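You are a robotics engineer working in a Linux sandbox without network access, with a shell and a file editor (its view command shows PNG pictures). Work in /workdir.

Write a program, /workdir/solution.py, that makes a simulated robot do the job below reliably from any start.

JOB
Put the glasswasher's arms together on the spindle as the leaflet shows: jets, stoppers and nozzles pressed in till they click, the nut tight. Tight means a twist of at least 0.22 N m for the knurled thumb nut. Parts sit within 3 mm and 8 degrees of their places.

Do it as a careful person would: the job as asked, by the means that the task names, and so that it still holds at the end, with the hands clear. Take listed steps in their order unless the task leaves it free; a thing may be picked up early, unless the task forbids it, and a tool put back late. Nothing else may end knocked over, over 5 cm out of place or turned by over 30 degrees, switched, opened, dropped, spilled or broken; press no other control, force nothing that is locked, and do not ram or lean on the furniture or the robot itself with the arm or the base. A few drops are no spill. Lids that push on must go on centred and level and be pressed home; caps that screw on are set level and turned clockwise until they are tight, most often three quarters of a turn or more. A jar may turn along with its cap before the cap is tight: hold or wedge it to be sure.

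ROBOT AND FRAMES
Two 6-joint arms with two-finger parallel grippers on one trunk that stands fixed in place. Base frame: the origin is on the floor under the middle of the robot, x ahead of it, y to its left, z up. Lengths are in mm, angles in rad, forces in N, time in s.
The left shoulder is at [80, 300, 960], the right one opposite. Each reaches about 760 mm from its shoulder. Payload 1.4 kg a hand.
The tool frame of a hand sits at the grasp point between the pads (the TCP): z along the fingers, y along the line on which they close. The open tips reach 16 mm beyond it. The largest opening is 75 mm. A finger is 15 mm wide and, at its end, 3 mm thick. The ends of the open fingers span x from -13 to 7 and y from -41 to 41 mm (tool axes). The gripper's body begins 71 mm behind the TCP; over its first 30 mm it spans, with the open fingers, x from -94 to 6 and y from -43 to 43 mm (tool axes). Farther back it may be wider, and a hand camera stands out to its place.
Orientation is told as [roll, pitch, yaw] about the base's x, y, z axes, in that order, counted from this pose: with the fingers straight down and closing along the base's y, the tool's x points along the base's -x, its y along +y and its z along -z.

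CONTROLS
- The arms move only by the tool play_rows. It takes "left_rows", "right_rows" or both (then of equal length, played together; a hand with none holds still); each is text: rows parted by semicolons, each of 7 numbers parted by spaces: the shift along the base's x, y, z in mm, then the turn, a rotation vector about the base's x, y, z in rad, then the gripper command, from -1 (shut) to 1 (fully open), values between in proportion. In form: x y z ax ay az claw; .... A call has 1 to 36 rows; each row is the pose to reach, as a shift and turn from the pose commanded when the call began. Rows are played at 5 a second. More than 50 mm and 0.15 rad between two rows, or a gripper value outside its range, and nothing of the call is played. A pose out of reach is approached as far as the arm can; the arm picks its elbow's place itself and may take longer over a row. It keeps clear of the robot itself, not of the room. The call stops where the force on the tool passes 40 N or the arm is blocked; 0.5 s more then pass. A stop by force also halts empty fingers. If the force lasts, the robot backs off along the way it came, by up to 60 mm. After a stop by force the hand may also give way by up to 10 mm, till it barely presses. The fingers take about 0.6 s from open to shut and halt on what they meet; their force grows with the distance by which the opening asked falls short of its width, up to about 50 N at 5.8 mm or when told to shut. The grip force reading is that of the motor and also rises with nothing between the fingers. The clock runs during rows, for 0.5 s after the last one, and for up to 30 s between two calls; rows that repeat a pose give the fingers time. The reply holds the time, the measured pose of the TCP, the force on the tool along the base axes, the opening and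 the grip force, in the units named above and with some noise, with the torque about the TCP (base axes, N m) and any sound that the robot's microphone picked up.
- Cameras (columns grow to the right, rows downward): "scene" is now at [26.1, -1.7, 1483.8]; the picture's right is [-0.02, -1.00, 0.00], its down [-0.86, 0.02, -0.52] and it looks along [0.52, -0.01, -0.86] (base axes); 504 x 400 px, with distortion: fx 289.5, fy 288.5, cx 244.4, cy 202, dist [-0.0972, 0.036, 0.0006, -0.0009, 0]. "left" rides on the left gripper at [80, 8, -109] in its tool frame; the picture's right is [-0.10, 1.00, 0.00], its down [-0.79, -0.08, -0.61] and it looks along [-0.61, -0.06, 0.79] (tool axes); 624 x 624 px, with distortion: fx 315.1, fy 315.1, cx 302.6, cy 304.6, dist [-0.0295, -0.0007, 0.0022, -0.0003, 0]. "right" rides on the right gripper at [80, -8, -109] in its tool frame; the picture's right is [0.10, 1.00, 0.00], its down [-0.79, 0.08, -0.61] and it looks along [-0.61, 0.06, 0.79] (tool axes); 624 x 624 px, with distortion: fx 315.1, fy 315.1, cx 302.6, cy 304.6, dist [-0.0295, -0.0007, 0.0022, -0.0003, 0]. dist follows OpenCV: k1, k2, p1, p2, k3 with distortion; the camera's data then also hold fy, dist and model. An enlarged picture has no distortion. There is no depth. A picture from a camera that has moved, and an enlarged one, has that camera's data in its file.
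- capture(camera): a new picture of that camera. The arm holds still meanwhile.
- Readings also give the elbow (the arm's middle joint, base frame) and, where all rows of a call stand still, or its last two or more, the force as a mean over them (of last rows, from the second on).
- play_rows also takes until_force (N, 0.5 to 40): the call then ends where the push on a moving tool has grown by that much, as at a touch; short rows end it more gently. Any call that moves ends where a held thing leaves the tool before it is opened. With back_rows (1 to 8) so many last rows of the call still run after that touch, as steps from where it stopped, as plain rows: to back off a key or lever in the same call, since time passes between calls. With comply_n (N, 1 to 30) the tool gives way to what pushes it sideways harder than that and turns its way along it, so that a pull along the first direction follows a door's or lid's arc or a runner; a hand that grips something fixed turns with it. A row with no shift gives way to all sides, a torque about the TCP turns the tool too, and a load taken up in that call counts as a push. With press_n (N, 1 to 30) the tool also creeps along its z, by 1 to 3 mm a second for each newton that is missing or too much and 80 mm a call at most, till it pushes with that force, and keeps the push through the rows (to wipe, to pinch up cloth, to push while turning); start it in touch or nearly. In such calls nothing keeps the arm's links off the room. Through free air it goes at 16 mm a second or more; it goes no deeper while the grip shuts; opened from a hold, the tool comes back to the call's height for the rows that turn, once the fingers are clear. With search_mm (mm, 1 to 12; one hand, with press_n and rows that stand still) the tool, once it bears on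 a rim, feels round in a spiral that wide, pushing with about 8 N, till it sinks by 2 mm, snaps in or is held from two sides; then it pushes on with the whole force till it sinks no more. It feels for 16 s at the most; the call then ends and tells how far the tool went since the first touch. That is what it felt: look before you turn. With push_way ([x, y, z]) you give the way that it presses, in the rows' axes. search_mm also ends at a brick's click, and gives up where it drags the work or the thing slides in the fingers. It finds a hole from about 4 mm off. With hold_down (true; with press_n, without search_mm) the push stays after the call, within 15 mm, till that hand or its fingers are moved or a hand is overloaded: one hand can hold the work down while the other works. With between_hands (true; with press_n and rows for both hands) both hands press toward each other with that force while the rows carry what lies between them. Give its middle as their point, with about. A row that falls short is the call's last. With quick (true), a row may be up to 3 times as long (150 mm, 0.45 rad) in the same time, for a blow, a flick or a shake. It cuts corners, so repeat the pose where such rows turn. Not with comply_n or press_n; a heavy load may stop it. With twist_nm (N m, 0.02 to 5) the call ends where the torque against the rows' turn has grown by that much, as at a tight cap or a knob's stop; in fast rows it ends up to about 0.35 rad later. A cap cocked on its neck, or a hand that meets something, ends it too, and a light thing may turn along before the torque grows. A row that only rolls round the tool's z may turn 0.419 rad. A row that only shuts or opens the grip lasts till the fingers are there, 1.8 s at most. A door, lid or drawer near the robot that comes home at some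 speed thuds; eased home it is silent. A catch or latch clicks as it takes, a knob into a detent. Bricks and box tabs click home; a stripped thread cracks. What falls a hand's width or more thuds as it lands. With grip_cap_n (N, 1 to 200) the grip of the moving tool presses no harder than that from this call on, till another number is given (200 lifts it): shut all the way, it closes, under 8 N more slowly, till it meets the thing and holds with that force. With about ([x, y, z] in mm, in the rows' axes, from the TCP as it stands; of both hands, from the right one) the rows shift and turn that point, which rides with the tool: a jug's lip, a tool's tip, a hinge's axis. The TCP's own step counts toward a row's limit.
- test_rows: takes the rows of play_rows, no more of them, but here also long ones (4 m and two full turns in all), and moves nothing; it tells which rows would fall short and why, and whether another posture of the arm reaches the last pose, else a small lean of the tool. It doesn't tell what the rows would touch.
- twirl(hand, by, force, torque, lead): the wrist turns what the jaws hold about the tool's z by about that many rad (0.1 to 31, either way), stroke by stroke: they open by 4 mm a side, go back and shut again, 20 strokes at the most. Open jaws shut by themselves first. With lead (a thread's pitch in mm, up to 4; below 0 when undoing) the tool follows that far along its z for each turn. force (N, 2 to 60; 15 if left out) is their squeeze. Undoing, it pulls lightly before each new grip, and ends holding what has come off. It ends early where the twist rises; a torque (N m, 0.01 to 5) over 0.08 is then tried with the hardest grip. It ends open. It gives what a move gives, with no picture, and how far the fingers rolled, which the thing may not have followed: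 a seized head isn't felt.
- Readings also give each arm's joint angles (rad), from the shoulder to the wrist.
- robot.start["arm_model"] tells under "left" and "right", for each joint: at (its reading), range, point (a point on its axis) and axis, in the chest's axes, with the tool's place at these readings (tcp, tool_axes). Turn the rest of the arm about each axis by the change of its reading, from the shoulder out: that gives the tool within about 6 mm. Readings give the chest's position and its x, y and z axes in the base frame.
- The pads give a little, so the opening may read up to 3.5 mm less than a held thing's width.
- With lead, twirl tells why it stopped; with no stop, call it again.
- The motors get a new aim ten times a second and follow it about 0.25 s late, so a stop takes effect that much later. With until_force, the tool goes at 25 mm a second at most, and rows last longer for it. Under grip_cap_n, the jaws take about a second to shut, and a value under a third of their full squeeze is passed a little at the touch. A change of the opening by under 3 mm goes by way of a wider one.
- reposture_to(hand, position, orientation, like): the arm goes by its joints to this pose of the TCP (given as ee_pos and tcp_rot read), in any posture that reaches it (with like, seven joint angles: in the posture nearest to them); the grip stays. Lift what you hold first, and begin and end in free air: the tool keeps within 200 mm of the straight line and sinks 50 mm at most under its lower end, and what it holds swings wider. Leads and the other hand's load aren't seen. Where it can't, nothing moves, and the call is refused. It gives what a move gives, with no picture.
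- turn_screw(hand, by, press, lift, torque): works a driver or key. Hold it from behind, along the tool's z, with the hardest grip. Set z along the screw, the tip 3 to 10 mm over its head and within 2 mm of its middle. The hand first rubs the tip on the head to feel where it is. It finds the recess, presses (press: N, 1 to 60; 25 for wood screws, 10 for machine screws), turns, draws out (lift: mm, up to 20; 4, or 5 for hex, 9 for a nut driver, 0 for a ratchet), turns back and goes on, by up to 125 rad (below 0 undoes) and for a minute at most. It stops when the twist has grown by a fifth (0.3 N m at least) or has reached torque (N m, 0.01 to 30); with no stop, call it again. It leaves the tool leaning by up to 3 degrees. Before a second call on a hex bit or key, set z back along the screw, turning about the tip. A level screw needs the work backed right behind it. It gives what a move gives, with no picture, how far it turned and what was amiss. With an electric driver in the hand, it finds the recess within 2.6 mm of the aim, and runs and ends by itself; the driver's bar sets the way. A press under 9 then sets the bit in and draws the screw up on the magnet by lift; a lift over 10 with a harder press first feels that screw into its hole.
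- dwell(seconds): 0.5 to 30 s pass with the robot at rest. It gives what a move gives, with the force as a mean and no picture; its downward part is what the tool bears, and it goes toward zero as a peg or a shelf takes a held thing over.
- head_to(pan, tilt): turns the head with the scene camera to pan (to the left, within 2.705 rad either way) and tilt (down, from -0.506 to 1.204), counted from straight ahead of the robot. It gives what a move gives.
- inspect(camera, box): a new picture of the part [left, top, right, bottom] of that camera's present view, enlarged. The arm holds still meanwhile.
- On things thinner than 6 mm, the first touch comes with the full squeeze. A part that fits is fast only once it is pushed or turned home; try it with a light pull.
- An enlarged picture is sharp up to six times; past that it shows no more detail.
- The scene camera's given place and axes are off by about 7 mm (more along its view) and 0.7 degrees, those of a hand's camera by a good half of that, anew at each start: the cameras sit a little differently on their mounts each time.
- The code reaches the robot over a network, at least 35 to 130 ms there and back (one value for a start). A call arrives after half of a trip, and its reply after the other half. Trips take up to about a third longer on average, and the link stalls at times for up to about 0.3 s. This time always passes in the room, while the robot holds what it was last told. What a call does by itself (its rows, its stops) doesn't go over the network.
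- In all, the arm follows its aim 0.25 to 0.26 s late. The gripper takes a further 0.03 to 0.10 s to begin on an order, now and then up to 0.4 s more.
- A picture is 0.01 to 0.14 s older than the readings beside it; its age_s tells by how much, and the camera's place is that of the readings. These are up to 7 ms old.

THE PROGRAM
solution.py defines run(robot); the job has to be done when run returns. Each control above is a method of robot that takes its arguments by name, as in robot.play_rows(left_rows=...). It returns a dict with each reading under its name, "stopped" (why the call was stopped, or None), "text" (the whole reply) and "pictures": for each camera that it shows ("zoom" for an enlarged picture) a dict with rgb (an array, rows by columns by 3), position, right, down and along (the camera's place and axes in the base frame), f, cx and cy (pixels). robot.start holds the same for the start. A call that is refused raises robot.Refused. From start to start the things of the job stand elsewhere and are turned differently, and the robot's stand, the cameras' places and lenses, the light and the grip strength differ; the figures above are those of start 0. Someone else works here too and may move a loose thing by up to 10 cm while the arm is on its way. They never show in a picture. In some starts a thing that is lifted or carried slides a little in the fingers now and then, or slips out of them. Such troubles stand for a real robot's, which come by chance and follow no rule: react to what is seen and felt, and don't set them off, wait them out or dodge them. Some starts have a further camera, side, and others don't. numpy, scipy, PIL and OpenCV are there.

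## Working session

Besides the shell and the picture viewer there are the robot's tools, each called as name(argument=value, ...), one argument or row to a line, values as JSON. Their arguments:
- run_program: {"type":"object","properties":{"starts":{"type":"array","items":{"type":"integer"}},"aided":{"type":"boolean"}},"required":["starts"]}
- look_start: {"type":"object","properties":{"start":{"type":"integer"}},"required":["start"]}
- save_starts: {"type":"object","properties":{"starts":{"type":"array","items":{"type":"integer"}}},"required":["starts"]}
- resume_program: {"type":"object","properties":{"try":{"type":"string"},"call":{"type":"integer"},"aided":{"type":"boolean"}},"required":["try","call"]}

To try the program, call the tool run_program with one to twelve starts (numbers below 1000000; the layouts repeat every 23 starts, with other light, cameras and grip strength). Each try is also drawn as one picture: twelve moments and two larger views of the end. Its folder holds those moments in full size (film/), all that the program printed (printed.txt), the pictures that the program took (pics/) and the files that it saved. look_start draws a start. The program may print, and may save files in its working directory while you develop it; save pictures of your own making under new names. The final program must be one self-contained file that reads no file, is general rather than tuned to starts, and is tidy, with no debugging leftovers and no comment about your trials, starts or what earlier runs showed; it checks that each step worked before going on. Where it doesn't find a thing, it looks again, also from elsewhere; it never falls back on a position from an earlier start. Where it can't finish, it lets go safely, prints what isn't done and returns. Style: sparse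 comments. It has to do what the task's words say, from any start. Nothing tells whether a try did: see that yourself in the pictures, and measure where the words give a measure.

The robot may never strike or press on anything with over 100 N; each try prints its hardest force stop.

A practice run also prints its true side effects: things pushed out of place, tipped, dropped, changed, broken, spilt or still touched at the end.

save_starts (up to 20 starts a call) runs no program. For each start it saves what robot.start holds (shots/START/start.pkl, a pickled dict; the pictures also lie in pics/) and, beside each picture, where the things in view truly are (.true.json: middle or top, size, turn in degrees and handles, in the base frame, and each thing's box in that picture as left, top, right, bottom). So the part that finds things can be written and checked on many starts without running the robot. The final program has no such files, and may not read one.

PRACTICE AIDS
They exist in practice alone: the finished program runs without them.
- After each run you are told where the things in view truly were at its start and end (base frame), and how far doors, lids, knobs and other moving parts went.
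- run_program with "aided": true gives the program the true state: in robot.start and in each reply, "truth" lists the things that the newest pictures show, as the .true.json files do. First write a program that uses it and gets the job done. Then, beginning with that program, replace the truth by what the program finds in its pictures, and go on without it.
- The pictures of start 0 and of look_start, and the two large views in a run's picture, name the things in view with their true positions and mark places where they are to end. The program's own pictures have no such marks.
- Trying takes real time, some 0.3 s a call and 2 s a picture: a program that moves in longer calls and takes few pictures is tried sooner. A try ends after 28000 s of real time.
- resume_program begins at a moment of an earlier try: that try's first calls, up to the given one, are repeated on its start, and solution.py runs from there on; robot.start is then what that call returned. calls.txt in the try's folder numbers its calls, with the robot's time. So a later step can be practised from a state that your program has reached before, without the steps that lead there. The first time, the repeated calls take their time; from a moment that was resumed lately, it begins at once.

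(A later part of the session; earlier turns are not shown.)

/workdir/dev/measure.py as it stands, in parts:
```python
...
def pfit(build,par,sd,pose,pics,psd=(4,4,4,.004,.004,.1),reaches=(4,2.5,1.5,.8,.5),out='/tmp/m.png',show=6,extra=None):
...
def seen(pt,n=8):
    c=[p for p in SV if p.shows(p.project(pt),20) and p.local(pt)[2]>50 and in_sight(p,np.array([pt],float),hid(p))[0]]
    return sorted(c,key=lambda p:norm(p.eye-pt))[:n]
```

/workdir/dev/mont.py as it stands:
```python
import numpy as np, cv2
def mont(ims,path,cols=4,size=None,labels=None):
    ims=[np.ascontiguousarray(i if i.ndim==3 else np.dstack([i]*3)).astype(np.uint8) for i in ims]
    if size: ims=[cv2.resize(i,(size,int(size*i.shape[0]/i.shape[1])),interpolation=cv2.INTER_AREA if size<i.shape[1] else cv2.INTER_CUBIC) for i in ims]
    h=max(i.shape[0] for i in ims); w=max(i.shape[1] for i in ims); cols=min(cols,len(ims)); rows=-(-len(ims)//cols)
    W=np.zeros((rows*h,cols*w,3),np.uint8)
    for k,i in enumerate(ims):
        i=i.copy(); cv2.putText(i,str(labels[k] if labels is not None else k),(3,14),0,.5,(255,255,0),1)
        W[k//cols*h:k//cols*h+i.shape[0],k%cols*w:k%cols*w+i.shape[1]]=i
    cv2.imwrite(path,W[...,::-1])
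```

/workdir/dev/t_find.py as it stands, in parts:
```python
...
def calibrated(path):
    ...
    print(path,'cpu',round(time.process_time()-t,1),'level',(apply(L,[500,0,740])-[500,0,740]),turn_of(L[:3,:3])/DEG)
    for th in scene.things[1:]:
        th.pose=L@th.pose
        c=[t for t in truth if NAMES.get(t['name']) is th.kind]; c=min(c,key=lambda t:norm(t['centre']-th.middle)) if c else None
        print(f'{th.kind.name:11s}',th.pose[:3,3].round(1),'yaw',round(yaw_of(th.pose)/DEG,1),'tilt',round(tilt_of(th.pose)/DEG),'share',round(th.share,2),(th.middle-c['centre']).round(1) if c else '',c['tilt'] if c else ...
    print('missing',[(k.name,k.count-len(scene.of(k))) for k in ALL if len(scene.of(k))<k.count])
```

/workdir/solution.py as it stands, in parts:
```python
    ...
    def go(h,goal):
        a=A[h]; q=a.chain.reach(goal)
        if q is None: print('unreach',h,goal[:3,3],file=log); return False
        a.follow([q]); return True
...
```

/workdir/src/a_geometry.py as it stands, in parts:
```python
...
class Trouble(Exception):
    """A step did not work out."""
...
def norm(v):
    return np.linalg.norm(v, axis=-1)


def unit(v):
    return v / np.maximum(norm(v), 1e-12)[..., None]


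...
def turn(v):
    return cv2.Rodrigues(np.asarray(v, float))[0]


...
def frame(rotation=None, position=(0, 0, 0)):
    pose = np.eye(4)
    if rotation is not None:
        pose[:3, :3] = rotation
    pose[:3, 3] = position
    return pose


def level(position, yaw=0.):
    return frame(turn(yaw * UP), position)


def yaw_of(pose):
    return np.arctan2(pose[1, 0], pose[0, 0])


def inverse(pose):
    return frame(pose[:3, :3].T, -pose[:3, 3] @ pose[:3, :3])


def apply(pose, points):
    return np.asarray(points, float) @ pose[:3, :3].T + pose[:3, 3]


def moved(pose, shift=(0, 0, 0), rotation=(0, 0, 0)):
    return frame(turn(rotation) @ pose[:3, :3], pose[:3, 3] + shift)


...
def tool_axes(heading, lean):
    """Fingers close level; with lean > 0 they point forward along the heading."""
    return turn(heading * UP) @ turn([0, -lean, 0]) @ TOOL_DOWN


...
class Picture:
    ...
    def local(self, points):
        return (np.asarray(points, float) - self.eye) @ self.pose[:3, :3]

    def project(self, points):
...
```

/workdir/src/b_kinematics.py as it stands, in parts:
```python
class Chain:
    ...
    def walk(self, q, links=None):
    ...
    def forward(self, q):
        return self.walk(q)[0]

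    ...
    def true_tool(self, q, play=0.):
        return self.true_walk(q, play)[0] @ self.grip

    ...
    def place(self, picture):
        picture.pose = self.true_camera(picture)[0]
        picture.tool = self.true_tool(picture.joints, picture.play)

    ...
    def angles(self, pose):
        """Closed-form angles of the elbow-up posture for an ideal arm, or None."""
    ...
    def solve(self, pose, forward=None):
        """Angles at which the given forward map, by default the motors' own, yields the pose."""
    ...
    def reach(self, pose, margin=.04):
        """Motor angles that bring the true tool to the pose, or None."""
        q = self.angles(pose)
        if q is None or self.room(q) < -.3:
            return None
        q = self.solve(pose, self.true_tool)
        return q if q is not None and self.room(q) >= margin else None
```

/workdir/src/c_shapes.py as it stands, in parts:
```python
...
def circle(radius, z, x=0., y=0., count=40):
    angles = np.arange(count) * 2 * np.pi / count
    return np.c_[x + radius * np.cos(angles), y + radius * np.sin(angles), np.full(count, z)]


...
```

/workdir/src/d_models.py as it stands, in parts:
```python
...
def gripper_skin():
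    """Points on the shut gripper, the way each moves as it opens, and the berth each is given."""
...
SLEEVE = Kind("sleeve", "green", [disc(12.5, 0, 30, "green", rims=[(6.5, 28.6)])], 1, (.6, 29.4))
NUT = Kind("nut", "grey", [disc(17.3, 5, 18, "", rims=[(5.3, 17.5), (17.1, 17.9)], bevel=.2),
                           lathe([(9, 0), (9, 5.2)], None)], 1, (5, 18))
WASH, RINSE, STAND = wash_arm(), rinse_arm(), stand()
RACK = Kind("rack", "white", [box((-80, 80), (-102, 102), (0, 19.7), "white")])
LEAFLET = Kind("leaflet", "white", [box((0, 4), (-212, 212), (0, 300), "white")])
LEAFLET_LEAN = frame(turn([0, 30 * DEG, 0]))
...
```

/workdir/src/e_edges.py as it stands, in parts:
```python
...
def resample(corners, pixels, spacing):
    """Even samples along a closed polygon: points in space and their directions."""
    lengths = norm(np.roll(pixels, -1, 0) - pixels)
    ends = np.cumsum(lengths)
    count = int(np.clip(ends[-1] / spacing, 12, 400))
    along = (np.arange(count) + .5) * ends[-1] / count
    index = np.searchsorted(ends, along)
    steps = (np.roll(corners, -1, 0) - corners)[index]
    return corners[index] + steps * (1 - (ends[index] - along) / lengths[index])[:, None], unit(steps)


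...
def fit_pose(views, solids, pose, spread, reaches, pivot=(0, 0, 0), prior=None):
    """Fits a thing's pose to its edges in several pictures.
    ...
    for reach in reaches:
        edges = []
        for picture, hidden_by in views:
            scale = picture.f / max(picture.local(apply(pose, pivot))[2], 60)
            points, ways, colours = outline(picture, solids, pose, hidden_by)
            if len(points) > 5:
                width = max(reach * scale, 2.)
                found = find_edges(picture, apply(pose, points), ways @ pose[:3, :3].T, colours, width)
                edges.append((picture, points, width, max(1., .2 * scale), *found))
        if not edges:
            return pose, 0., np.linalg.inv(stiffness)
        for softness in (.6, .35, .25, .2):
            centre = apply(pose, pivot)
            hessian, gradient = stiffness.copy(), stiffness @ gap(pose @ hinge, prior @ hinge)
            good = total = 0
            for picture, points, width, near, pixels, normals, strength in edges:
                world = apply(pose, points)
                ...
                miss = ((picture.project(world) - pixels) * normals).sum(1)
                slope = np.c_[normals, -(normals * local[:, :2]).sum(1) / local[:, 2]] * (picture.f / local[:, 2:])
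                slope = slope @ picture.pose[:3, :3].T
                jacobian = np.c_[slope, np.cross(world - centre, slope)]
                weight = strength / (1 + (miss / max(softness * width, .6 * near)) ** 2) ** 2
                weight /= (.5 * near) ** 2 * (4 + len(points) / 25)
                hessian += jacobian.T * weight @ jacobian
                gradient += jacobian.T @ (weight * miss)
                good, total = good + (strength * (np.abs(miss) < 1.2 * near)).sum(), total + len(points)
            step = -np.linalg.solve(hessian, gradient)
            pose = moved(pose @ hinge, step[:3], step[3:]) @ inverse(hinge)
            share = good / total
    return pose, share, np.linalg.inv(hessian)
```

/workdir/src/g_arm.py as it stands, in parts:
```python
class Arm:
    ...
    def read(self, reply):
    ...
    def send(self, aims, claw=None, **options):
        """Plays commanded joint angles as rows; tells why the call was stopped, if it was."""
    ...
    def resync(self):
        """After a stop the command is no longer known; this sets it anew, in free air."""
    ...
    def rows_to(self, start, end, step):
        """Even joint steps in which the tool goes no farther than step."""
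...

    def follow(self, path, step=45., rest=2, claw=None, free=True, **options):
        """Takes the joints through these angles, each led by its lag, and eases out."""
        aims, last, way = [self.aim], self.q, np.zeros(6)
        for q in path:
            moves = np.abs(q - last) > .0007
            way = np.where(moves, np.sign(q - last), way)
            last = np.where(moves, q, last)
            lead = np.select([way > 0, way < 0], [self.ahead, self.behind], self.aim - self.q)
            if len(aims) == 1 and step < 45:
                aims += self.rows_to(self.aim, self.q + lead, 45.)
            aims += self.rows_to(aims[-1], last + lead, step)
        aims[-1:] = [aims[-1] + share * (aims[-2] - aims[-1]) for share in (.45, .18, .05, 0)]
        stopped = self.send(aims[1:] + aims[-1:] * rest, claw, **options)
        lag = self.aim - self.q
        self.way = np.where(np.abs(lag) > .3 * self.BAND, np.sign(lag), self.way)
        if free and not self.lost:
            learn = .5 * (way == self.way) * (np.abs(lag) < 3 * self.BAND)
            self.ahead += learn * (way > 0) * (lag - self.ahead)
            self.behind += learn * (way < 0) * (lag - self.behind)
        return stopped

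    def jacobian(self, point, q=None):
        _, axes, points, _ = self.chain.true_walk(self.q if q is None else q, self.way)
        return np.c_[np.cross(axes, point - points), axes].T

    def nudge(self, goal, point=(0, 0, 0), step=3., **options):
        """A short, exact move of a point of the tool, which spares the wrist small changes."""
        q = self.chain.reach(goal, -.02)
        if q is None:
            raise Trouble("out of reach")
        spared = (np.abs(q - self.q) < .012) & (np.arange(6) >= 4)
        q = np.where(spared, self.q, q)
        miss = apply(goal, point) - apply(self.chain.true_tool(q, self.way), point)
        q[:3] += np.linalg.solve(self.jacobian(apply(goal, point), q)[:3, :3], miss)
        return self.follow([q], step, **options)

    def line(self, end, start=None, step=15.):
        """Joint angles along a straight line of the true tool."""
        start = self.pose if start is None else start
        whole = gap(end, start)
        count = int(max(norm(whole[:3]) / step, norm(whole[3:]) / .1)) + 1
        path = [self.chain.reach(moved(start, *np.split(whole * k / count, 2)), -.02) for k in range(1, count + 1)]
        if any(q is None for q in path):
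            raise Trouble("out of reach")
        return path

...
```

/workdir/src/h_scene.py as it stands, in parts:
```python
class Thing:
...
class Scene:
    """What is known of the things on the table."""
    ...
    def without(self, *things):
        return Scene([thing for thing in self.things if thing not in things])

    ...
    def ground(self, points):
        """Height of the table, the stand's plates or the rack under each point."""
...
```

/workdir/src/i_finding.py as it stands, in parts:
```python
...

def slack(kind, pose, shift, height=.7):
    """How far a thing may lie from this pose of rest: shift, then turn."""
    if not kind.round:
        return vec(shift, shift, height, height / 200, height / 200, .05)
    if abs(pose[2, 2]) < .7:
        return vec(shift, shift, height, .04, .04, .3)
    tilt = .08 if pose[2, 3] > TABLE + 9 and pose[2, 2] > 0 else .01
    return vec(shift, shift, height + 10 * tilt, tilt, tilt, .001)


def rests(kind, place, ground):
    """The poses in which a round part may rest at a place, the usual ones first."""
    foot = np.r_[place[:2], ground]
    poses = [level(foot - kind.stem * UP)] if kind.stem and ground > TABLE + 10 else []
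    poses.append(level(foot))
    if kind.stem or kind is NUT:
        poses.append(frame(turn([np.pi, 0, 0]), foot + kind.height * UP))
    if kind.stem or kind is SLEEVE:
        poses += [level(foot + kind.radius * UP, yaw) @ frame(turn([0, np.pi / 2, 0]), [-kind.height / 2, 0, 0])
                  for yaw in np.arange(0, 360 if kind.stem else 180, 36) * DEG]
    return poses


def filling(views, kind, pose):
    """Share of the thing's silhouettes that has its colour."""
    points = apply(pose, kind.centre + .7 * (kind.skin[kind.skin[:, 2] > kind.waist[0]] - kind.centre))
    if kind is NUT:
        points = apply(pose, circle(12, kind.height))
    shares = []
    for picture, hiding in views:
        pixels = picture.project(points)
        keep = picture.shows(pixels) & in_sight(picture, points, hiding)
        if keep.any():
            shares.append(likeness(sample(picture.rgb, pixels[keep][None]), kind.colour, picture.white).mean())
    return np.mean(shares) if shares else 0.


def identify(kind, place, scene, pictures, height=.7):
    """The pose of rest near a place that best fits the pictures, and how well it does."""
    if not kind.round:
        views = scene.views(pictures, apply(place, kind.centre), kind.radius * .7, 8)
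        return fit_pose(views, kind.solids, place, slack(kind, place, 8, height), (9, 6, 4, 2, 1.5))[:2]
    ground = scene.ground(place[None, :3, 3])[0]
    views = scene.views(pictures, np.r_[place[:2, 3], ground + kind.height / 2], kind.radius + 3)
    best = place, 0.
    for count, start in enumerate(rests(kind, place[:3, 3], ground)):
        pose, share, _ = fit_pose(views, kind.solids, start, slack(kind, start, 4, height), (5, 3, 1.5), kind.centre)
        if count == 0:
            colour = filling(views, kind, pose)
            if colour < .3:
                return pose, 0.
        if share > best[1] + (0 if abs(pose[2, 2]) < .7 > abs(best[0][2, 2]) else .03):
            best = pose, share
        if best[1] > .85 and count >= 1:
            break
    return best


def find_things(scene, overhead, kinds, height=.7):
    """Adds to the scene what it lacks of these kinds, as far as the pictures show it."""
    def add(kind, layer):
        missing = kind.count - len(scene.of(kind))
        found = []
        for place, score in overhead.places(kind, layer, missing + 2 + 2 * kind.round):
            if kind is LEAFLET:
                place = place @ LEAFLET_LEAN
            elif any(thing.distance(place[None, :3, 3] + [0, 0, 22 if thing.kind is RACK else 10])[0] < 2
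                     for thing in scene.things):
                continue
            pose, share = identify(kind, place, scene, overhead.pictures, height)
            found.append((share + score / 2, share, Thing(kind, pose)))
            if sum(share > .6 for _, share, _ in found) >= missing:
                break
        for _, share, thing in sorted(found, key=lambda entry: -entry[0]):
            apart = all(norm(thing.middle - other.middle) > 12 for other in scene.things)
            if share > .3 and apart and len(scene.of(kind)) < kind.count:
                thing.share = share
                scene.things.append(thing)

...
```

View /tmp/m.png

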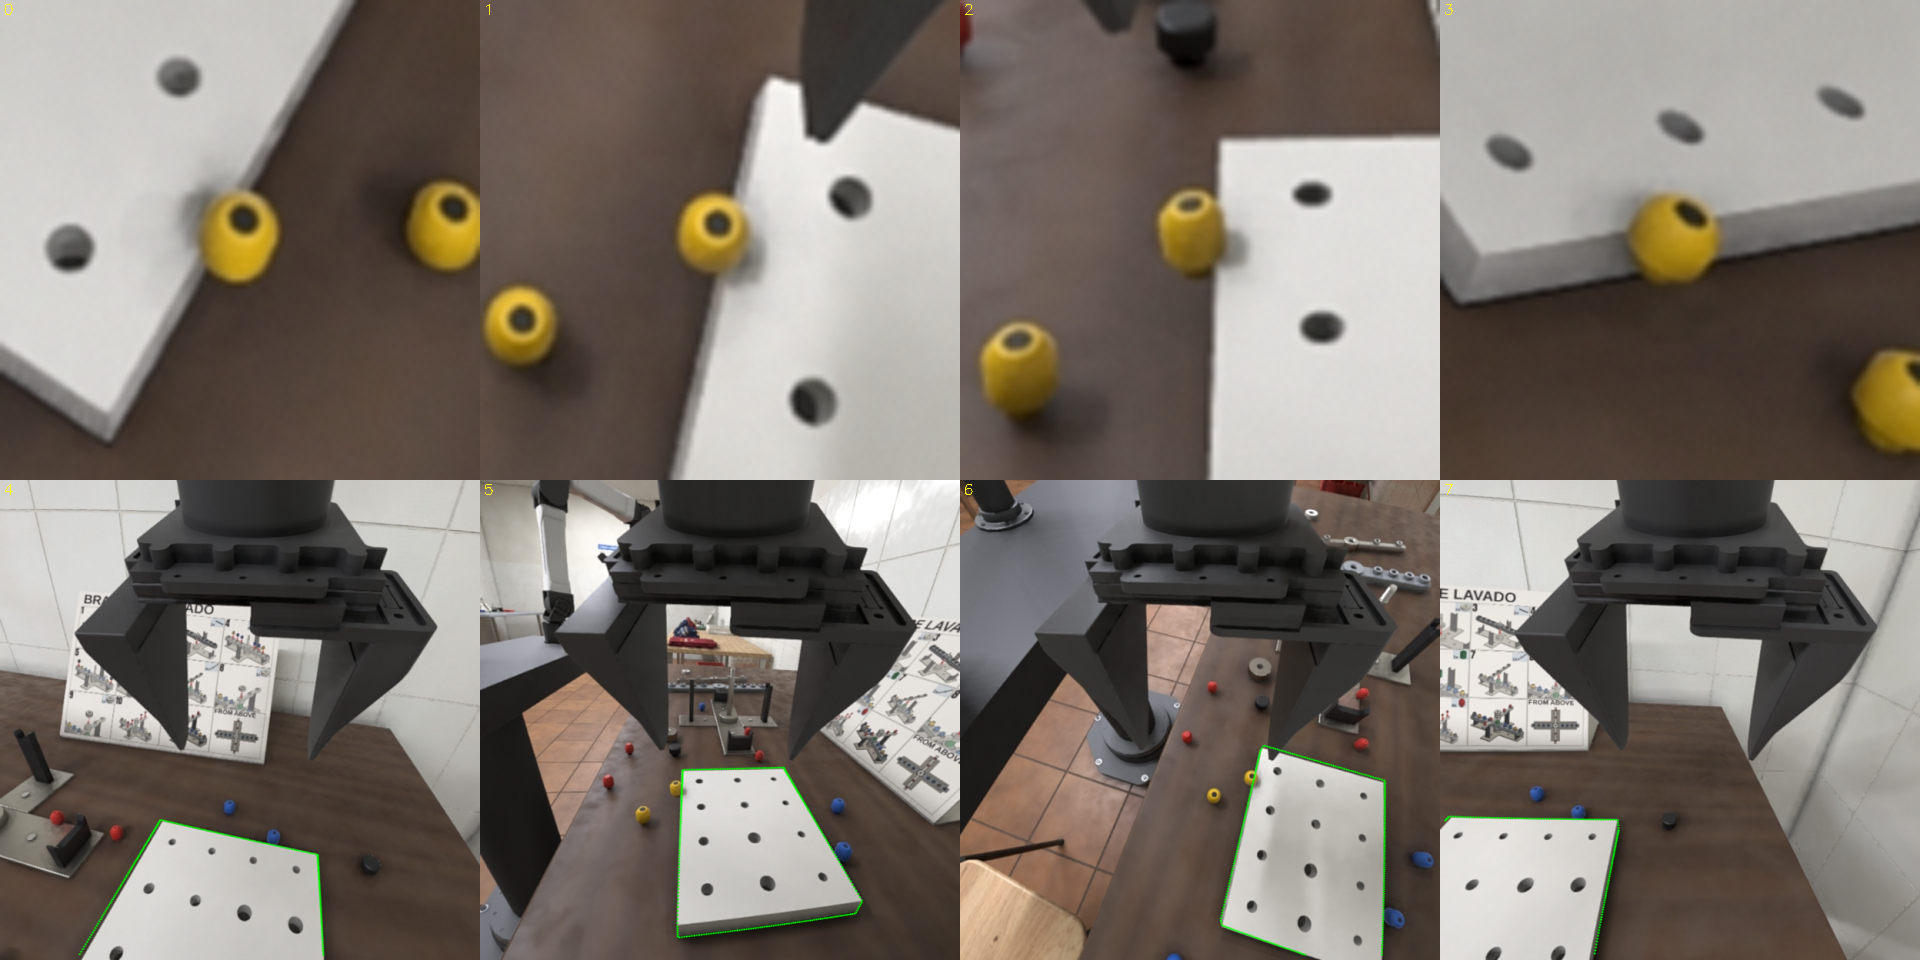

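```bash
cd /workdir; cat > /tmp/a.py <<'EOF'
exec(open('/workdir/dev/measure.py').read())
__name__='x'; exec(open('/workdir/dev/t_find.py').read())
def rack(a,b,H,z0): return [box((-a,a),(-b,b),(z0,H),'white')]
for s,c,y in((0,(521.8,-365,740.6),0),(11,(524.6,-322.9,738.5),-1),(17,(522.3,-299.4,739.5),-1.9)):
    chains,SV,truth=calibrated(f'runs/018_start{s}')
    par,pose=pfit(rack,dict(a=80,b=105,H=20,z0=1.5),dict(a=5,b=5,H=2,z0=1),level(c,y*DEG),seen(vec(*c)+[0,0,20],10),psd=(5,5,.1,.005,.005,.03),reaches=(5,3,2,1.),out=None)
EOF
python /tmp/a.py 2>&1 | grep -v Warn
```

```text
{'a': '79.96~0.17', 'b': '105.15~0.44', 'H': '19.40~0.42', 'z0': '1.81~0.41'}
pose [ 520.63 -370.44  740.6 ] [-0.01  0.06  0.25] off 0.12
{'a': '80.09~0.15', 'b': '100.21~0.17', 'H': '19.78~0.35', 'z0': '2.04~0.35'}
pose [ 524.09 -324.78  738.51] [-0.01  0.33 -0.59] off 0.1
{'a': '80.00~0.15', 'b': '105.87~0.55', 'H': '18.42~0.37', 'z0': '0.63~0.39'}
pose [ 522.37 -295.72  739.49] [ 0.21  0.36 -1.84] off 0.13
```

```bash
cd /workdir; python - <<'EOF'
s=open('src/d_models.py').read()
s=s.replace('[box((-80, 80), (-102, 102), (0, 19.7), "white")]','[box((-80, 80), (-100, 100), (1.5, 20), "grey")]')
s=s.replace('[box((0, 4), (-212, 212), (0, 300), "white")]','[box((0, 4), (-212, 212), (0, 300), "grey")]')
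open('src/d_models.py','w').write(s)
s=open('src/e_edges.py').read()
s=s.replace('max(1., .2 * scale)','max(1., .3 * scale)')
s=s.replace('good, total = good + (strength * (np.abs(miss) < 1.2 * near)).sum(), total + len(points)','good, total = good + strength @ np.exp(-.8 * (miss / near) ** 2), total + len(points)')
s=s.replace('''    lengths = norm(np.roll(pixels, -1, 0) - pixels)
''','''    lengths = norm(np.roll(pixels, -1, 0) - pixels) + 1e-6
''')
open('src/e_edges.py','w').write(s)
s=open('src/i_finding.py').read()
old=s[s.index('def slack('):s.index('def filling(')]
s=s.replace(old,'''def slack(kind, pose, shift, height=.7):
    """How far a thing may lie from this pose of rest: shift, then turn."""
    if not kind.round:
        return vec(shift, shift, height, height / 200, height / 200, .05)
    if abs(pose[2, 2]) < .7:
        return vec(shift, shift, height, .06, .06, .3)
    tilt = .1 if pose[2, 3] > TABLE + 9 and pose[2, 2] > 0 else .01
    return vec(shift, shift, height + 10 * tilt, tilt, tilt, .001)


def rests(kind, place, scene):
    """The poses in which a round part may rest near a place, the usual ones first."""
    under = scene.ground(place[None])[0]
    grounds = sorted(set(scene.ground(place + circle(9, 0))) | {under}, key=lambda ground: abs(ground - under))
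    feet = [np.r_[place[:2], ground] for ground in grounds]
    poses = [level(foot - kind.stem * UP) for foot in feet if kind.stem and foot[2] > TABLE + 10]
    poses += [level(foot) for foot in feet]
    if kind.stem or kind is NUT:
        poses.append(frame(turn([np.pi, 0, 0]), feet[0] + kind.height * UP))
    if kind.stem or kind is SLEEVE:
        poses += [level(feet[0] + kind.radius * UP, yaw) @ frame(turn([0, np.pi / 2, 0]), [-kind.height / 2, 0, 0])
                  for yaw in np.arange(0, 360 if kind.stem else 180, 36) * DEG]
    return poses


''')
old=s[s.index('def identify('):s.index('def find_things(')]
s=s.replace(old,'''def identify(kind, place, scene, pictures, height=.7):
    """The pose of rest near a place that best fits the pictures, and how well it does."""
    if not kind.round:
        views = scene.views(pictures, apply(place, kind.centre), kind.radius * .7, 8)
        return fit_pose(views, kind.solids, place, slack(kind, place, 8, height), (9, 6, 4, 2, 1.5))[:2]
    middle = apply(place, kind.centre)
    views = scene.views(pictures, np.r_[middle[:2], scene.ground(middle[None])[0] + kind.height / 2], kind.radius + 3)
    best, best_share = place, 0.
    for start in rests(kind, middle, scene):
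        if best_share > .8 and abs(start[2, 2]) < .7 <= abs(best[2, 2]):
            break
        spread = slack(kind, start, 4, height)
        pose, share, _ = fit_pose(views, kind.solids, start, spread, (5, 3, 1.5), kind.centre)
        share -= .01 * ((apply(pose, kind.centre) - apply(start, kind.centre))[2] / spread[2]) ** 2
        share -= .04 * (start[2, 2] < .7)
        if share > best_share and filling(views, kind, pose) > .4:
            best, best_share = pose, share
        elif best_share == 0 and abs(start[2, 2]) < .7 and filling(views, kind, pose) < .2:
            break
    return best, best_share


''')
s=s.replace('share > .6 for','share > .5 for').replace('if share > .3 and apart','if share > .25 and apart')
open('src/i_finding.py','w').write(s)
s=open('dev/t_find.py').read()
s=s.replace('''    for th in scene.things[1:]:
        th.pose=L@th.pose
''','''    for th in scene.things[1:]: th.pose=L@th.pose
    for p in S: p.pose=L@p.pose; p.tool=L@p.tool
    for th in scene.things[1:]:
        th.pose,th.share=identify(th.kind,th.pose,scene.without(th),S)
''').replace("print('missing'","print(round(time.process_time()-t,1),'missing'")
open('dev/t_find.py','w').write(s)
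EOF
(python dev/t_find.py runs/018_start0 > /tmp/o1 & python dev/t_find.py runs/018_start11 runs/018_start17 > /tmp/o2; wait; cat /tmp/o1 /tmp/o2)
```

```text
runs/018_start0 cpu 31.7 level [ 0.   -0.   -0.79] [-0.01 -0.13  0.  ]
stand       [544.  -45.3 740.1] yaw 0.3 tilt 0 share 0.73  
rack        [ 520.8 -365.3  739.3] yaw 0.3 tilt 0 share 0.91  
leaflet     [698.9 -64.5 740.7] yaw -1.6 tilt 30 share 0.67  
wash arm    [497.3 152.1 740.1] yaw 8.1 tilt 0 share 0.82 [-2.7  4.1  0.1] 0
rinse arm   [626.4 363.2 739.7] yaw 77.5 tilt 0 share 0.62 [-3.7  5.2  0.2] 0
blue jet    [ 387.3 -470.   740.1] yaw -0.0 tilt 0 share 0.87 [ 1.2  4.  -0.3] 0
blue jet    [362.8 -10.7 740.7] yaw 0.0 tilt 0 share 0.82 [-1.2  3.3  0.2] 0
blue jet    [ 500.3 -251.7  740.1] yaw 0.0 tilt 0 share 0.85 [ 0.3  4.3 -0.4] 0
blue jet    [ 359.7 -331.3  740.1] yaw -0.0 tilt 0 share 0.82 [ 0.7  3.7 -0.4] 0
yellow jet  [ 622.4 -496.7  739.9] yaw 0.0 tilt 0 share 0.9 [ 1.4  5.3 -0.5] 0
yellow jet  [ 639.7 -392.8  740.1] yaw 0.0 tilt 0 share 0.85 [ 0.7  5.2 -0.4] 0
nozzle      [ 415.7 -293.8  740. ] yaw 0.0 tilt 0 share 0.82 [ 75.7 -42.8  -0.5] 0
nozzle      [ 340.5 -247.5  739.9] yaw -0.0 tilt 0 share 0.79 [ 0.5  3.5 -0.6] 0
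nozzle      [ 384.6 -368.2  740.3] yaw 0.0 tilt 0 share 0.82 [  44.6 -117.2   -0.2] 0
nozzle      [380.1 -71.  740. ] yaw -0.0 tilt 0 share 0.73 [-1.   4.  -0.5] 0
sleeve      [438.2 444.9 739.9] yaw -0.0 tilt 0 share 0.82 [-3.8  4.9 -0.1] 0
bush        [507.6 377.3 740.1] yaw 0.0 tilt 0 share 0.93 [-3.4  5.3  0.1] 0
bush        [509.9 271.7 740.2] yaw 0.0 tilt 0 share 0.92 [-3.1  4.7  0.2] 0
nut         [ 636.9 -152.3  740.5] yaw -0.0 tilt 0 share 0.78 [-0.2  5.7  0.5] 0
stopper     [ 483.5 -529.5  739.5] yaw -0.0 tilt 0 share 0.81 [ 1.5  4.5 -0.1] 0
stopper     [ 456.  -214.8  739.8] yaw 0.0 tilt 0 share 0.8 [0.  4.2 0.2] 0
41.1 missing []
runs/018_start11 cpu 33.4 level [-0.   -0.    1.32] [ 0.08 -0.4   0.  ]
stand       [552.5  -5.1 740. ] yaw -0.5 tilt 0 share 0.71  
rack        [ 524.  -324.8  739.9] yaw -0.6 tilt 0 share 0.94  
leaflet     [ 771.7 -131.4  740.9] yaw 3.4 tilt 31 share 0.58  
wash arm    [559.  233.2 740.3] yaw 5.0 tilt 0 share 0.82 [ 8.9 -4.9  0.3] 0
rinse arm   [555.4 347.2 739.6] yaw 14.3 tilt 1 share 0.72 [10.3 -4.7  0.1] 0
blue jet    [ 620.5 -371.6  739.8] yaw 0.0 tilt 0 share 0.89 [ 3.5 -5.6 -0.6] 0
blue jet    [ 406.8 -469.7  740.1] yaw -0.0 tilt 0 share 0.83 [ 2.8 -3.7 -0.4] 0
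blue jet    [494.   62.3 740.3] yaw -0.0 tilt 0 share 0.79 [ 8.  -4.6 -0.2] 0
blue jet    [ 656.2 -304.1  740. ] yaw -0.0 tilt 0 share 0.81 [ 4.2 -6.1 -0.5] 0
yellow jet  [ 400.5 -300.7  740.1] yaw -0.0 tilt 0 share 0.84 [ 4.5 -3.7 -0.3] 0
yellow jet  [ 439.7 -269.1  752.5] yaw 0.0 tilt 5 share 0.73 [ 4.8 -4.  -0. ] 6
nozzle      [578.2 -91.6 744.8] yaw -0.0 tilt 0 share 0.88 [ 6.2 -5.6 -0.7] 0
nozzle      [ 580.4 -174.4  740.1] yaw 0.0 tilt 0 share 0.83 [  8.4 -88.4  -5.4] 0
nozzle      [ 344.2 -235.2  739.8] yaw -0.0 tilt 0 share 0.76 [ 5.2 -3.2 -0.7] 0
nozzle      [ 354.7 -145.5  740.3] yaw -0.0 tilt 0 share 0.73 [15.7 86.5 -0.2] 0
sleeve      [383.2 137.7 740. ] yaw -0.0 tilt 0 share 0.88 [ 8.2 -3.3  0. ] 0
bush        [453.4 463.1 739.8] yaw -0.0 tilt 0 share 0.84 [11.4 -3.9 -0.2] 0
bush        [385.2  14.1 739.9] yaw -0.0 tilt 0 share 0.77 [ 7.2 -3.9 -0.1] 0
nut         [417.1 -89.4 740.6] yaw 0.0 tilt 0 share 0.7 [ 6.1 -4.3  0.6] 0
stopper     [ 433.2 -150.3  739.3] yaw 0.0 tilt 0 share 0.84 [ 6.2 -4.3 -0.3] 0
stopper     [ 607.3 -492.9  739.2] yaw -0.0 tilt 0 share 0.78 [ 2.3 -5.9 -0.4] 0
45.4 missing []
runs/018_start17 cpu 33.1 level [-0.    0.    0.85] [-0.12 -0.55  0.  ]
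stand       [540.1   7.6 739.9] yaw 0.2 tilt 0 share 0.7  
rack        [ 522.2 -301.4  739.9] yaw -1.8 tilt 0 share 0.95  
leaflet     [ 736.8 -101.3  741.9] yaw -9.7 tilt 29 share 0.63  
wash arm    [336.6  73.  740. ] yaw -87.7 tilt 1 share 0.75 [-5.6  7.  -0. ] 0
rinse arm   [539.8 315.5 739.2] yaw -15.6 tilt 0 share 0.71 [-7.2  8.5 -0.3] 0
blue jet    [ 635.8 -118.1  740.1] yaw -0.0 tilt 0 share 0.91 [-4.3  7.9 -0.3] 0
blue jet    [548.7  41.2 745. ] yaw 0.0 tilt 0 share 0.8 [-5.3  7.2 -0.4] 0
blue jet    [ 511.1 -173.7  740.1] yaw -0.0 tilt 0 share 0.85 [-3.9  7.3 -0.4] 0
blue jet    [ 401.5 -464.3  740. ] yaw 0.0 tilt 0 share 0.81 [-2.5  6.7 -0.5] 0
yellow jet  [ 392.6 -316.2  740.1] yaw -0.0 tilt 0 share 0.89 [-3.4  6.8 -0.3] 0
yellow jet  [392.5 -76.1 740.2] yaw 0.0 tilt 0 share 0.82 [-4.5  6.9 -0.2] 0
nozzle      [451.4 -66.8 740.2] yaw 0.0 tilt 0 share 0.86 [-4.6  7.2 -0.3] 0
nozzle      [ 607.2 -451.3  739.8] yaw 0.0 tilt 0 share 0.85 [-2.8  7.7 -0.7] 0
nozzle      [472.2  66.6 740.4] yaw 0.0 tilt 0 share 0.77 [-5.8  7.6 -0.1] 0
nozzle      [ 523.1 -275.4  752.3] yaw 0.0 tilt 1 share 0.8 [-4.   7.7 -1.2] 0
sleeve      [639.  146.7 739.7] yaw -0.0 tilt 0 share 0.88 [-6.   8.7 -0.3] 0
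bush        [444.1 454.6 740.1] yaw 0.0 tilt 0 share 0.88 [-8.9  8.6  0.1] 0
bush        [413.3 162.  739.8] yaw 0.0 tilt 0 share 0.78 [-5.7  7.  -0.2] 0
nut         [ 349.6 -400.4  740.2] yaw 0.0 tilt 0 share 0.77 [-3.4  6.6  0.2] 0
stopper     [ 640.7 -288.2  739.5] yaw 0.0 tilt 0 share 0.8 [-3.3  7.8 -0.1] 0
stopper     [ 392.8 -170.2  739.7] yaw 0.0 tilt 0 share 0.81 [-4.2  6.8  0.1] 0
44.6 missing []
```

```bash
cd /workdir
cat > src/j_hand.py <<'EOF'


class Hand(Arm):
    """An arm that knows what it holds and keeps clear of the things in the scene."""

    def __init__(self, robot, side):
        super().__init__(robot, side)
        self.held = self.hold = self.lens = None  # hold: the held thing's pose in the tool frame
        self.home = frame(tool_axes(0, 0), [260, SIDES[side] * 480, 1000])

    def clearance(self, scene, tool, opening, q=None, within=15.):
        points, ways, berth = gripper_skin()
        points = apply(tool, points + opening * ways)
        if q is not None:
            _, axes, joints, _ = self.chain.walk(q)
            wrist = [joints[3], (joints[2] + 3 * joints[3]) / 4, joints[4] + 20 * unit(joints[4] - joints[5])]
            wrist_gap = scene.clearance(np.array(wrist), 50., within + 50)
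            return min(wrist_gap, scene.clearance(points, berth, within + 4))
        return scene.clearance(points, berth, within + 4)

    def room_at(self, scene, q, within=25.):
        tool = self.chain.true_tool(q)
        room = self.clearance(scene, tool, self.opening, q, within)
        if self.held:
            room = min(room, scene.clearance(apply(tool @ self.hold, self.held.kind.skin), 0., within))
        return room

    def lifted(self, q, height):
        """Angles for the tool raised to a height, drawn toward the shoulder if need be."""
        pose = self.chain.true_tool(q)
        if pose[2, 3] > height - 5:
            return q
        inward = unit((self.chain.shoulder - pose[:3, 3]) * [1, 1, 0])
        for back in (0, 15, 35, 60, 90):
            raised = self.chain.reach(moved(pose, (height - pose[2, 3]) * UP + back * inward), .01)
            if raised is not None:
                return raised
        return None

    def is_clear(self, scene, path):
        """Whether a path keeps its distance, which may taper toward both ends."""
        lever = 100 + (self.held.kind.radius if self.held else 0)
        samples = [path[0]]
        for a, b in zip(path, path[1:]):
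            step = gap(self.chain.forward(b), self.chain.forward(a))
            length = max(norm(step[:3]) + lever * norm(step[3:]), 250 * np.abs(b - a)[:3].max())
            samples += list(np.linspace(a, b, int(length / 12) + 2)[1:])
        tools = np.array([self.chain.forward(q)[:3, 3] for q in samples])
        first, last = (self.room_at(scene, q) - 1.5 for q in (path[0], path[-1]))
        wanted = np.minimum(16, np.minimum(first + .06 * norm(tools - tools[0]), last + .06 * norm(tools - tools[-1])))
        order = np.argsort(np.arange(len(samples)) % 4, kind="stable")
        return all(self.room_at(scene, samples[k]) >= wanted[k] for k in order)

    def routes(self, goal):
        yield [goal]
        start, end = (self.chain.true_tool(q)[:3, 3] for q in (self.q, goal))
        for height in (820, 860, 905, 950, 1000):
            up, over = self.lifted(self.q, height), self.lifted(goal, height)
            if up is None or over is None or height < min(start[2], end[2]) + 5:
                continue
            yield [up, over, goal]
            for share in (1., .5, 0.):
                tucked = (up + over) / 2 if share == .5 else (up if share else over).copy()
                tucked[0], tucked[5] = (up[0] + over[0]) / 2, up[5] + (1 - share) * (over[5] - up[5])
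                pose = self.chain.true_tool(tucked)
                pose[:3, 3] += 90 * unit((self.chain.shoulder - pose[:3, 3]) * [1, 1, 0])
                if (tucked := self.chain.reach(pose)) is not None:
                    yield [up, tucked, over, goal]

    def travel(self, scene, pose):
        """Goes to a pose by the lowest way that is clear."""
        self.resync()
        goal = self.chain.reach(pose, -.01)
        if goal is None:
            raise Trouble("out of reach")
        scene = scene.without(self.held)
        for route in self.routes(goal):
            if self.is_clear(scene, [self.q, *route]):
                if self.follow(route, 40., pause=True):
                    raise Trouble("stopped on the way")
                return
        raise Trouble("no clear way")

    def settle_at(self, goal, point=(0, 0, 0), within=.6, tries=4):
        """Nudges till a point of the tool is where it would be at the goal; tells the miss that is left."""
        for _ in range(tries):
            if norm(apply(goal, point) - apply(self.pose, point)) < within:
                break
            self.nudge(goal, point)
        return apply(self.pose, point) - apply(goal, point)

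    def look(self, window=None):
        picture = super().look(window)
        if self.lens is not None:
            picture.white = self.lens.white
        return picture

    def camera_at(self, tool):
        """What the camera would be with the tool at this pose."""
        camera = copy(self.lens)
        camera.pose, camera.tool = tool @ inverse(self.lens.tool) @ self.lens.pose, tool
        return camera

    def zoom(self, point, radius):
        camera = self.camera_at(self.pose)
        half = np.clip(radius * camera.f / max(camera.local(point)[2], 1), 52, 300)
        centre = np.clip(camera.project(point), half, camera.size - 1 - half)
        return self.look([int(value) for value in (*(centre - half), *(centre + half))])
EOF
python - <<'EOF'
s=open('/workdir/src/g_arm.py').read()
s=s.replace('def follow(self, path, step=45., rest=2, claw=None, free=True, **options):','def follow(self, path, step=45., rest=2, pause=False, free=True, **options):')
s=s.replace('''            aims += self.rows_to(aims[-1], last + lead, step)
''','''            if pause and len(aims) > 1:
                aims += [aims[-1]]
            aims += self.rows_to(aims[-1], last + lead, step)
''')
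s=s.replace('''            moves = np.abs(q - last) > .0007
''','''            moves = np.abs(q - last) > .0007
            if pause and not moves.any() and len(path) > 1 and q is not path[-1]:
                continue
''')
s=s.replace("stopped = self.send(aims[1:] + aims[-1:] * rest, claw, **options)","stopped = self.send(aims[1:] + aims[-1:] * rest, **options)")
old=s[s.index('    def nudge('):s.index('    def line(')]
s=s.replace(old,'''    def near_angles(self, goal, point):
        """Angles that bring a point of the tool to its place at the goal and spare the wrist small changes."""
        q = self.chain.reach(goal, -.02)
        if q is None:
            raise Trouble("out of reach")
        spared = (np.abs(q - self.q) < .012) & (np.arange(6) >= 4)
        q = np.where(spared, self.q, q)
        miss = apply(goal, point) - apply(self.chain.true_tool(q, self.way), point)
        q[:3] += np.linalg.solve(self.jacobian(apply(goal, point), q)[:3, :3], miss)
        return q

    def nudge(self, goal, point=(0, 0, 0), step=3., **options):
        return self.follow([self.near_angles(goal, point)], step, **options)

    def push(self, goal, point, force):
        """Bears down on a point with a force, bending each joint just as far as that takes."""
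        q = self.near_angles(goal, point)
        bend = self.jacobian(apply(goal, point), q)[2] * -force / 1000 / self.STIFFNESS
        return self.follow([q + bend], 4., free=False)

''')
open('/workdir/src/g_arm.py','w').write(s)
EOF
cat > src/k_plans.py <<'EOF'


PAD = np.array([(6, 16), (-7, 16), (-18, 1), (-28, -10.5), (6, -10.5)])
HEADINGS = np.arange(-180, 180, 15) * DEG


def pad_point(lean, depth):
    """The point of the tool that lies amid the pads, at a depth above their lowest corner."""
    ahead, up = vec(-np.cos(lean), np.sin(lean)), vec(-np.sin(lean), -np.cos(lean))
    heights = PAD @ up - (PAD @ up).min() - depth
    cuts = [a + (b - a) * p / (p - q)
            for a, b, p, q in zip(PAD, np.roll(PAD, -1, 0), heights, np.roll(heights, -1)) if p * q < 0]
    middle, corner = np.mean(cuts, 0), PAD[heights.argmin()]
    off = (middle - corner) @ ahead
    if abs(lean) > 20 * DEG:
        middle = middle - ahead * (off - np.clip(off, -4, 4))
    return vec(middle[0], 0, middle[1])


def sites(thing):
    """Where a thing can be gripped: point, depth of the fingertips below it, width, headings, cost."""
    kind, pose = thing.kind, thing.pose
    low, high = kind.waist
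    if not kind.round:
        along = yaw_of(pose) + vec(0, np.pi)
        width, hub = 2 * kind.solids[0].high[1], kind.solids[1].high[1]
        for x in (hub + 13, 66, 100):
            for side in (-1, 1):
                yield apply(pose, [side * x, 0, 11]), 7.5, width, along, x / 60
        for (x, z), ring in list(zip(kind.sockets, kind.solids[2:]))[:2]:
            yield apply(pose, [x, 0, z - 2]), 3.8, 2 * ring.high[1], HEADINGS, 4.
    elif abs(pose[2, 2]) < .7:
        along = np.arctan2(pose[1, 2], pose[0, 2]) + vec(0, np.pi)
        for shift in (0, 2, 3.5):
            yield apply(pose, [0, 0, (low + high) / 2 + shift]), min(kind.radius - 1.8, 6), 2 * kind.radius, along, shift / 5
    else:
        ends = sorted(apply(pose, [(0, 0, low), (0, 0, high)]), key=lambda point: point[2])
        depth = min(high - low - 5, 8)
        yield ends[1] - min(3.3 + (high - low) // 20 * 4, 8) * UP, depth, 2 * kind.radius, HEADINGS, 0.


class Grasp:
    def __init__(self, hand, thing, tool, width, cost):
        self.hand, self.thing, self.tool, self.width, self.cost = hand, thing, tool, width, cost
        self.hold = inverse(tool) @ thing.pose
        self.opening = self.lift = None


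class Goal:
    """Where a thing is to go. It comes down from rise above there and may be let go up to drop above there."""

    def __init__(self, poses, rise=25., drop=0., spin=False):
        self.poses, self.rise, self.drop, self.spin = poses, rise, drop, spin

    def tools(self, hold):
        """The tool's poses that would put the held thing there."""
        tools = [pose @ inverse(hold) for pose in self.poses]
        if not self.spin:
            return tools
        centre, tool = self.poses[0][:3, 3], tools[0]
        heading = np.arctan2(-tool[0, 1], tool[1, 1])
        return [level(centre, turned - heading) @ level(-centre) @ tool for turned in HEADINGS]


def posture_cost(hand, tool):
    """How awkward a pose is for the arm; None if it is plainly out of reach."""
    q = hand.chain.angles(tool)
    if q is None or hand.chain.room(q) < -.15:
        return None
    lean = np.arccos(np.clip(-tool[2, 2], -1, 1))
    return (lean / .6) ** 2 * .5 + .3 * q[5] ** 2 + 5 * max(.3 - hand.chain.room(q), 0)


class Planner:
    """Chooses the hand, the grip and the way of putting down."""

    LEANS = vec(0, 12, 22, 30, 38, 45, -12, -22) * DEG
    STEEP = vec(-33, -28, 50) * DEG

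    def __init__(self, hands, scene):
        self.hands, self.scene, self.known = hands, scene, {}

    def grasps(self, thing, hand):
        leans = self.LEANS if thing.upright else np.r_[self.LEANS, self.STEEP]
        for point, depth, width, headings, cost in sites(thing):
            for lean in leans:
                on_pad = pad_point(lean, depth)
                for heading in headings:
                    axes = tool_axes(heading, lean)
                    tool = frame(axes, point - axes @ on_pad)
                    if (awkward := posture_cost(hand, tool)) is not None:
                        yield Grasp(hand, thing, tool, width, cost + awkward)

    def hidden(self, hand, scene, tool, point):
        """Whether something stands between the hand's camera and a point."""
        eye = hand.camera_at(tool).eye
        return scene.clearance(np.linspace(eye, point + 22 * unit(eye - point), 30), within=5.) < 2

    def check_grasp(self, grasp):
        """Fills in how the grasp is approached; tells the cost of its tight spots, or None if it cannot be had."""
        hand, tool, kind = grasp.hand, grasp.tool, grasp.thing.kind
        others = self.scene.without(grasp.thing)
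        q = hand.chain.reach(tool)
        if q is None:
            return None
        for play in (7, 4.5, 3):
            grasp.opening = grasp.width + 2 * play
            room = hand.clearance(others, tool, grasp.opening, q)
            if room > (1.4 if play > 3 else .7):
                break
        else:
            return None
        if not kind.round and hand.clearance(Scene([grasp.thing]), tool, grasp.opening) < .5:
            return None
        for way in (UP, unit(UP - tool[:3, 2]), -tool[:3, 2], unit(UP * .3 - tool[:3, 2] * [1, 1, 0])):
            grasp.lift = 4 * UP + 36 * way
            poses = [moved(tool, grasp.lift * share) for share in (1, .3, .6)]
            if hand.chain.reach(poses[0]) is None:
                continue
            rooms = [min(hand.clearance(others, pose, grasp.opening),
                         others.clearance(apply(pose @ grasp.hold, kind.skin)) + 1) for pose in poses]
            if min(rooms) > min(room, 2) - .3:
                blind = self.hidden(hand, others, poses[0], apply(tool, [0, 0, 10]))
                return (7 - play) / 4 + max(1.8 - room, 0) + max(8 - rooms[0], 0) / 4 + 1.5 * blind + .3 * (way is not UP)
        return None

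    def check_put(self, hand, thing, hold, width, tool, goal):
        """The cost of putting down with this pose of the tool, and the height of letting go; or None."""
        key = (hand.side, id(goal), *(tool[:3] * [50, 50, 50, 2]).round().ravel())
        if key not in self.known:
            self.known[key] = None
            others = self.scene.without(thing)
            lowest, tightest = None, 15.
            for height in np.linspace(goal.rise, 0, int(goal.rise / 9) + 1):
                pose = moved(tool, height * UP)
                q = hand.chain.reach(pose)
                room = -1 if q is None else hand.clearance(others, pose, width + 7, q)
                if room < (.4 if height == 0 else 1.5):
                    break
                lowest, tightest = height, min(tightest, room + 5 * (height == 0))
            if lowest is not None and lowest <= goal.drop:
                above = moved(tool, max(goal.rise - 15, 0) * UP)
                blind = self.hidden(hand, others, above, (above @ hold)[:3, 3])
                self.known[key] = lowest / 25 + max(6 - tightest, 0) / 3 + 2 * blind, lowest
        return self.known[key]

    def put(self, hand, thing, hold, width, goal, bound=np.inf):
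        """The best (cost, pose of the tool at the goal, height of letting go), or None."""
        options = [(posture_cost(hand, tool), tool) for tool in goal.tools(hold)]
        best = None
        for cost, tool in sorted((o for o in options if o[0] is not None), key=lambda option: option[0]):
            if cost >= bound:
                break
            checked = self.check_put(hand, thing, hold, width, tool, goal)
            if checked and cost + checked[0] < bound:
                bound = cost + checked[0]
                best = bound, tool, checked[1]
        return best

    def move(self, things, goal, bound=np.inf, shunned=()):
        """The best grasp that takes one of the things to the goal, and its cost; or None."""
        options = [grasp for thing in things for hand in self.hands for grasp in self.grasps(thing, hand)]
        best, puts = None, {}
        for grasp in sorted(options, key=lambda option: option.cost):
            if grasp.cost >= bound:
                break
            cost = grasp.cost + sum(2. for tool in shunned if (np.abs(gap(tool, grasp.tool)) < [8] * 3 + [.4] * 3).all())
            shape = grasp.hold[:3, 2:] if goal.spin else grasp.hold[:3]
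            key = (grasp.hand.side, *(shape * ([50, 2] if goal.spin else [50, 50, 50, 2])).round().ravel())
            if key not in puts:
                puts[key] = self.put(grasp.hand, grasp.thing, grasp.hold, grasp.width, goal, bound - grasp.cost)
            if puts[key] is None or cost + puts[key][0] >= bound:
                continue
            tight = self.check_grasp(grasp)
            if tight is not None and cost + tight + puts[key][0] < bound:
                bound = cost + tight + puts[key][0]
                best = grasp, bound
        return best
EOF
cat > /tmp/a.py <<'EOF'
exec(open('/workdir/dev/lib.py').read())
for l in(-35,-22,-12,0,12,22,30,45): print(l,pad_point(l*DEG,4.8),pad_point(l*DEG,7.5))
for k in(BLUE,NOZZLE,STOPPER,BUSH,SLEEVE,NUT):
    p,d,w,_,_=next(sites(Thing(k,np.eye(4)))); print(k.name,p,d,p[2]-d,w)
EOF
python /tmp/a.py
```

```text
-35 [-7.23  0.    9.98] [-5.97  0.    7.56]
-22 [-3.29  0.   12.32] [-4.71  0.    8.83]
-12 [-2.63  0.   12.02] [-3.83  0.    9.01]
0 [-2.26  0.   11.2 ] [-3.25  0.    8.5 ]
12 [-1.18  0.   12.62] [-2.06  0.   10.04]
22 [ 0.49  0.   13.05] [-0.52  0.   10.54]
30 [ 1.2   0.   13.23] [-0.8   0.   11.26]
45 [ 2.61  0.   12.61] [ 0.7  0.  10.7]
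blue jet [ 0.   0.  13.7] 4.800000000000001 8.899999999999999 16.0
nozzle [ 0.   0.  12.9] 4.6 8.299999999999999 14.0
stopper [ 0.   0.  13.9] 4.6 9.299999999999999 20.9
bush [0.  0.  8.1] 5.800000000000001 2.3000000000000007 32.0
sleeve [ 0.   0.  22.1] 8 14.099999999999998 25.000000000000004
nut [ 0.   0.  14.7] 8 6.699999999999999 34.60000000000001
```

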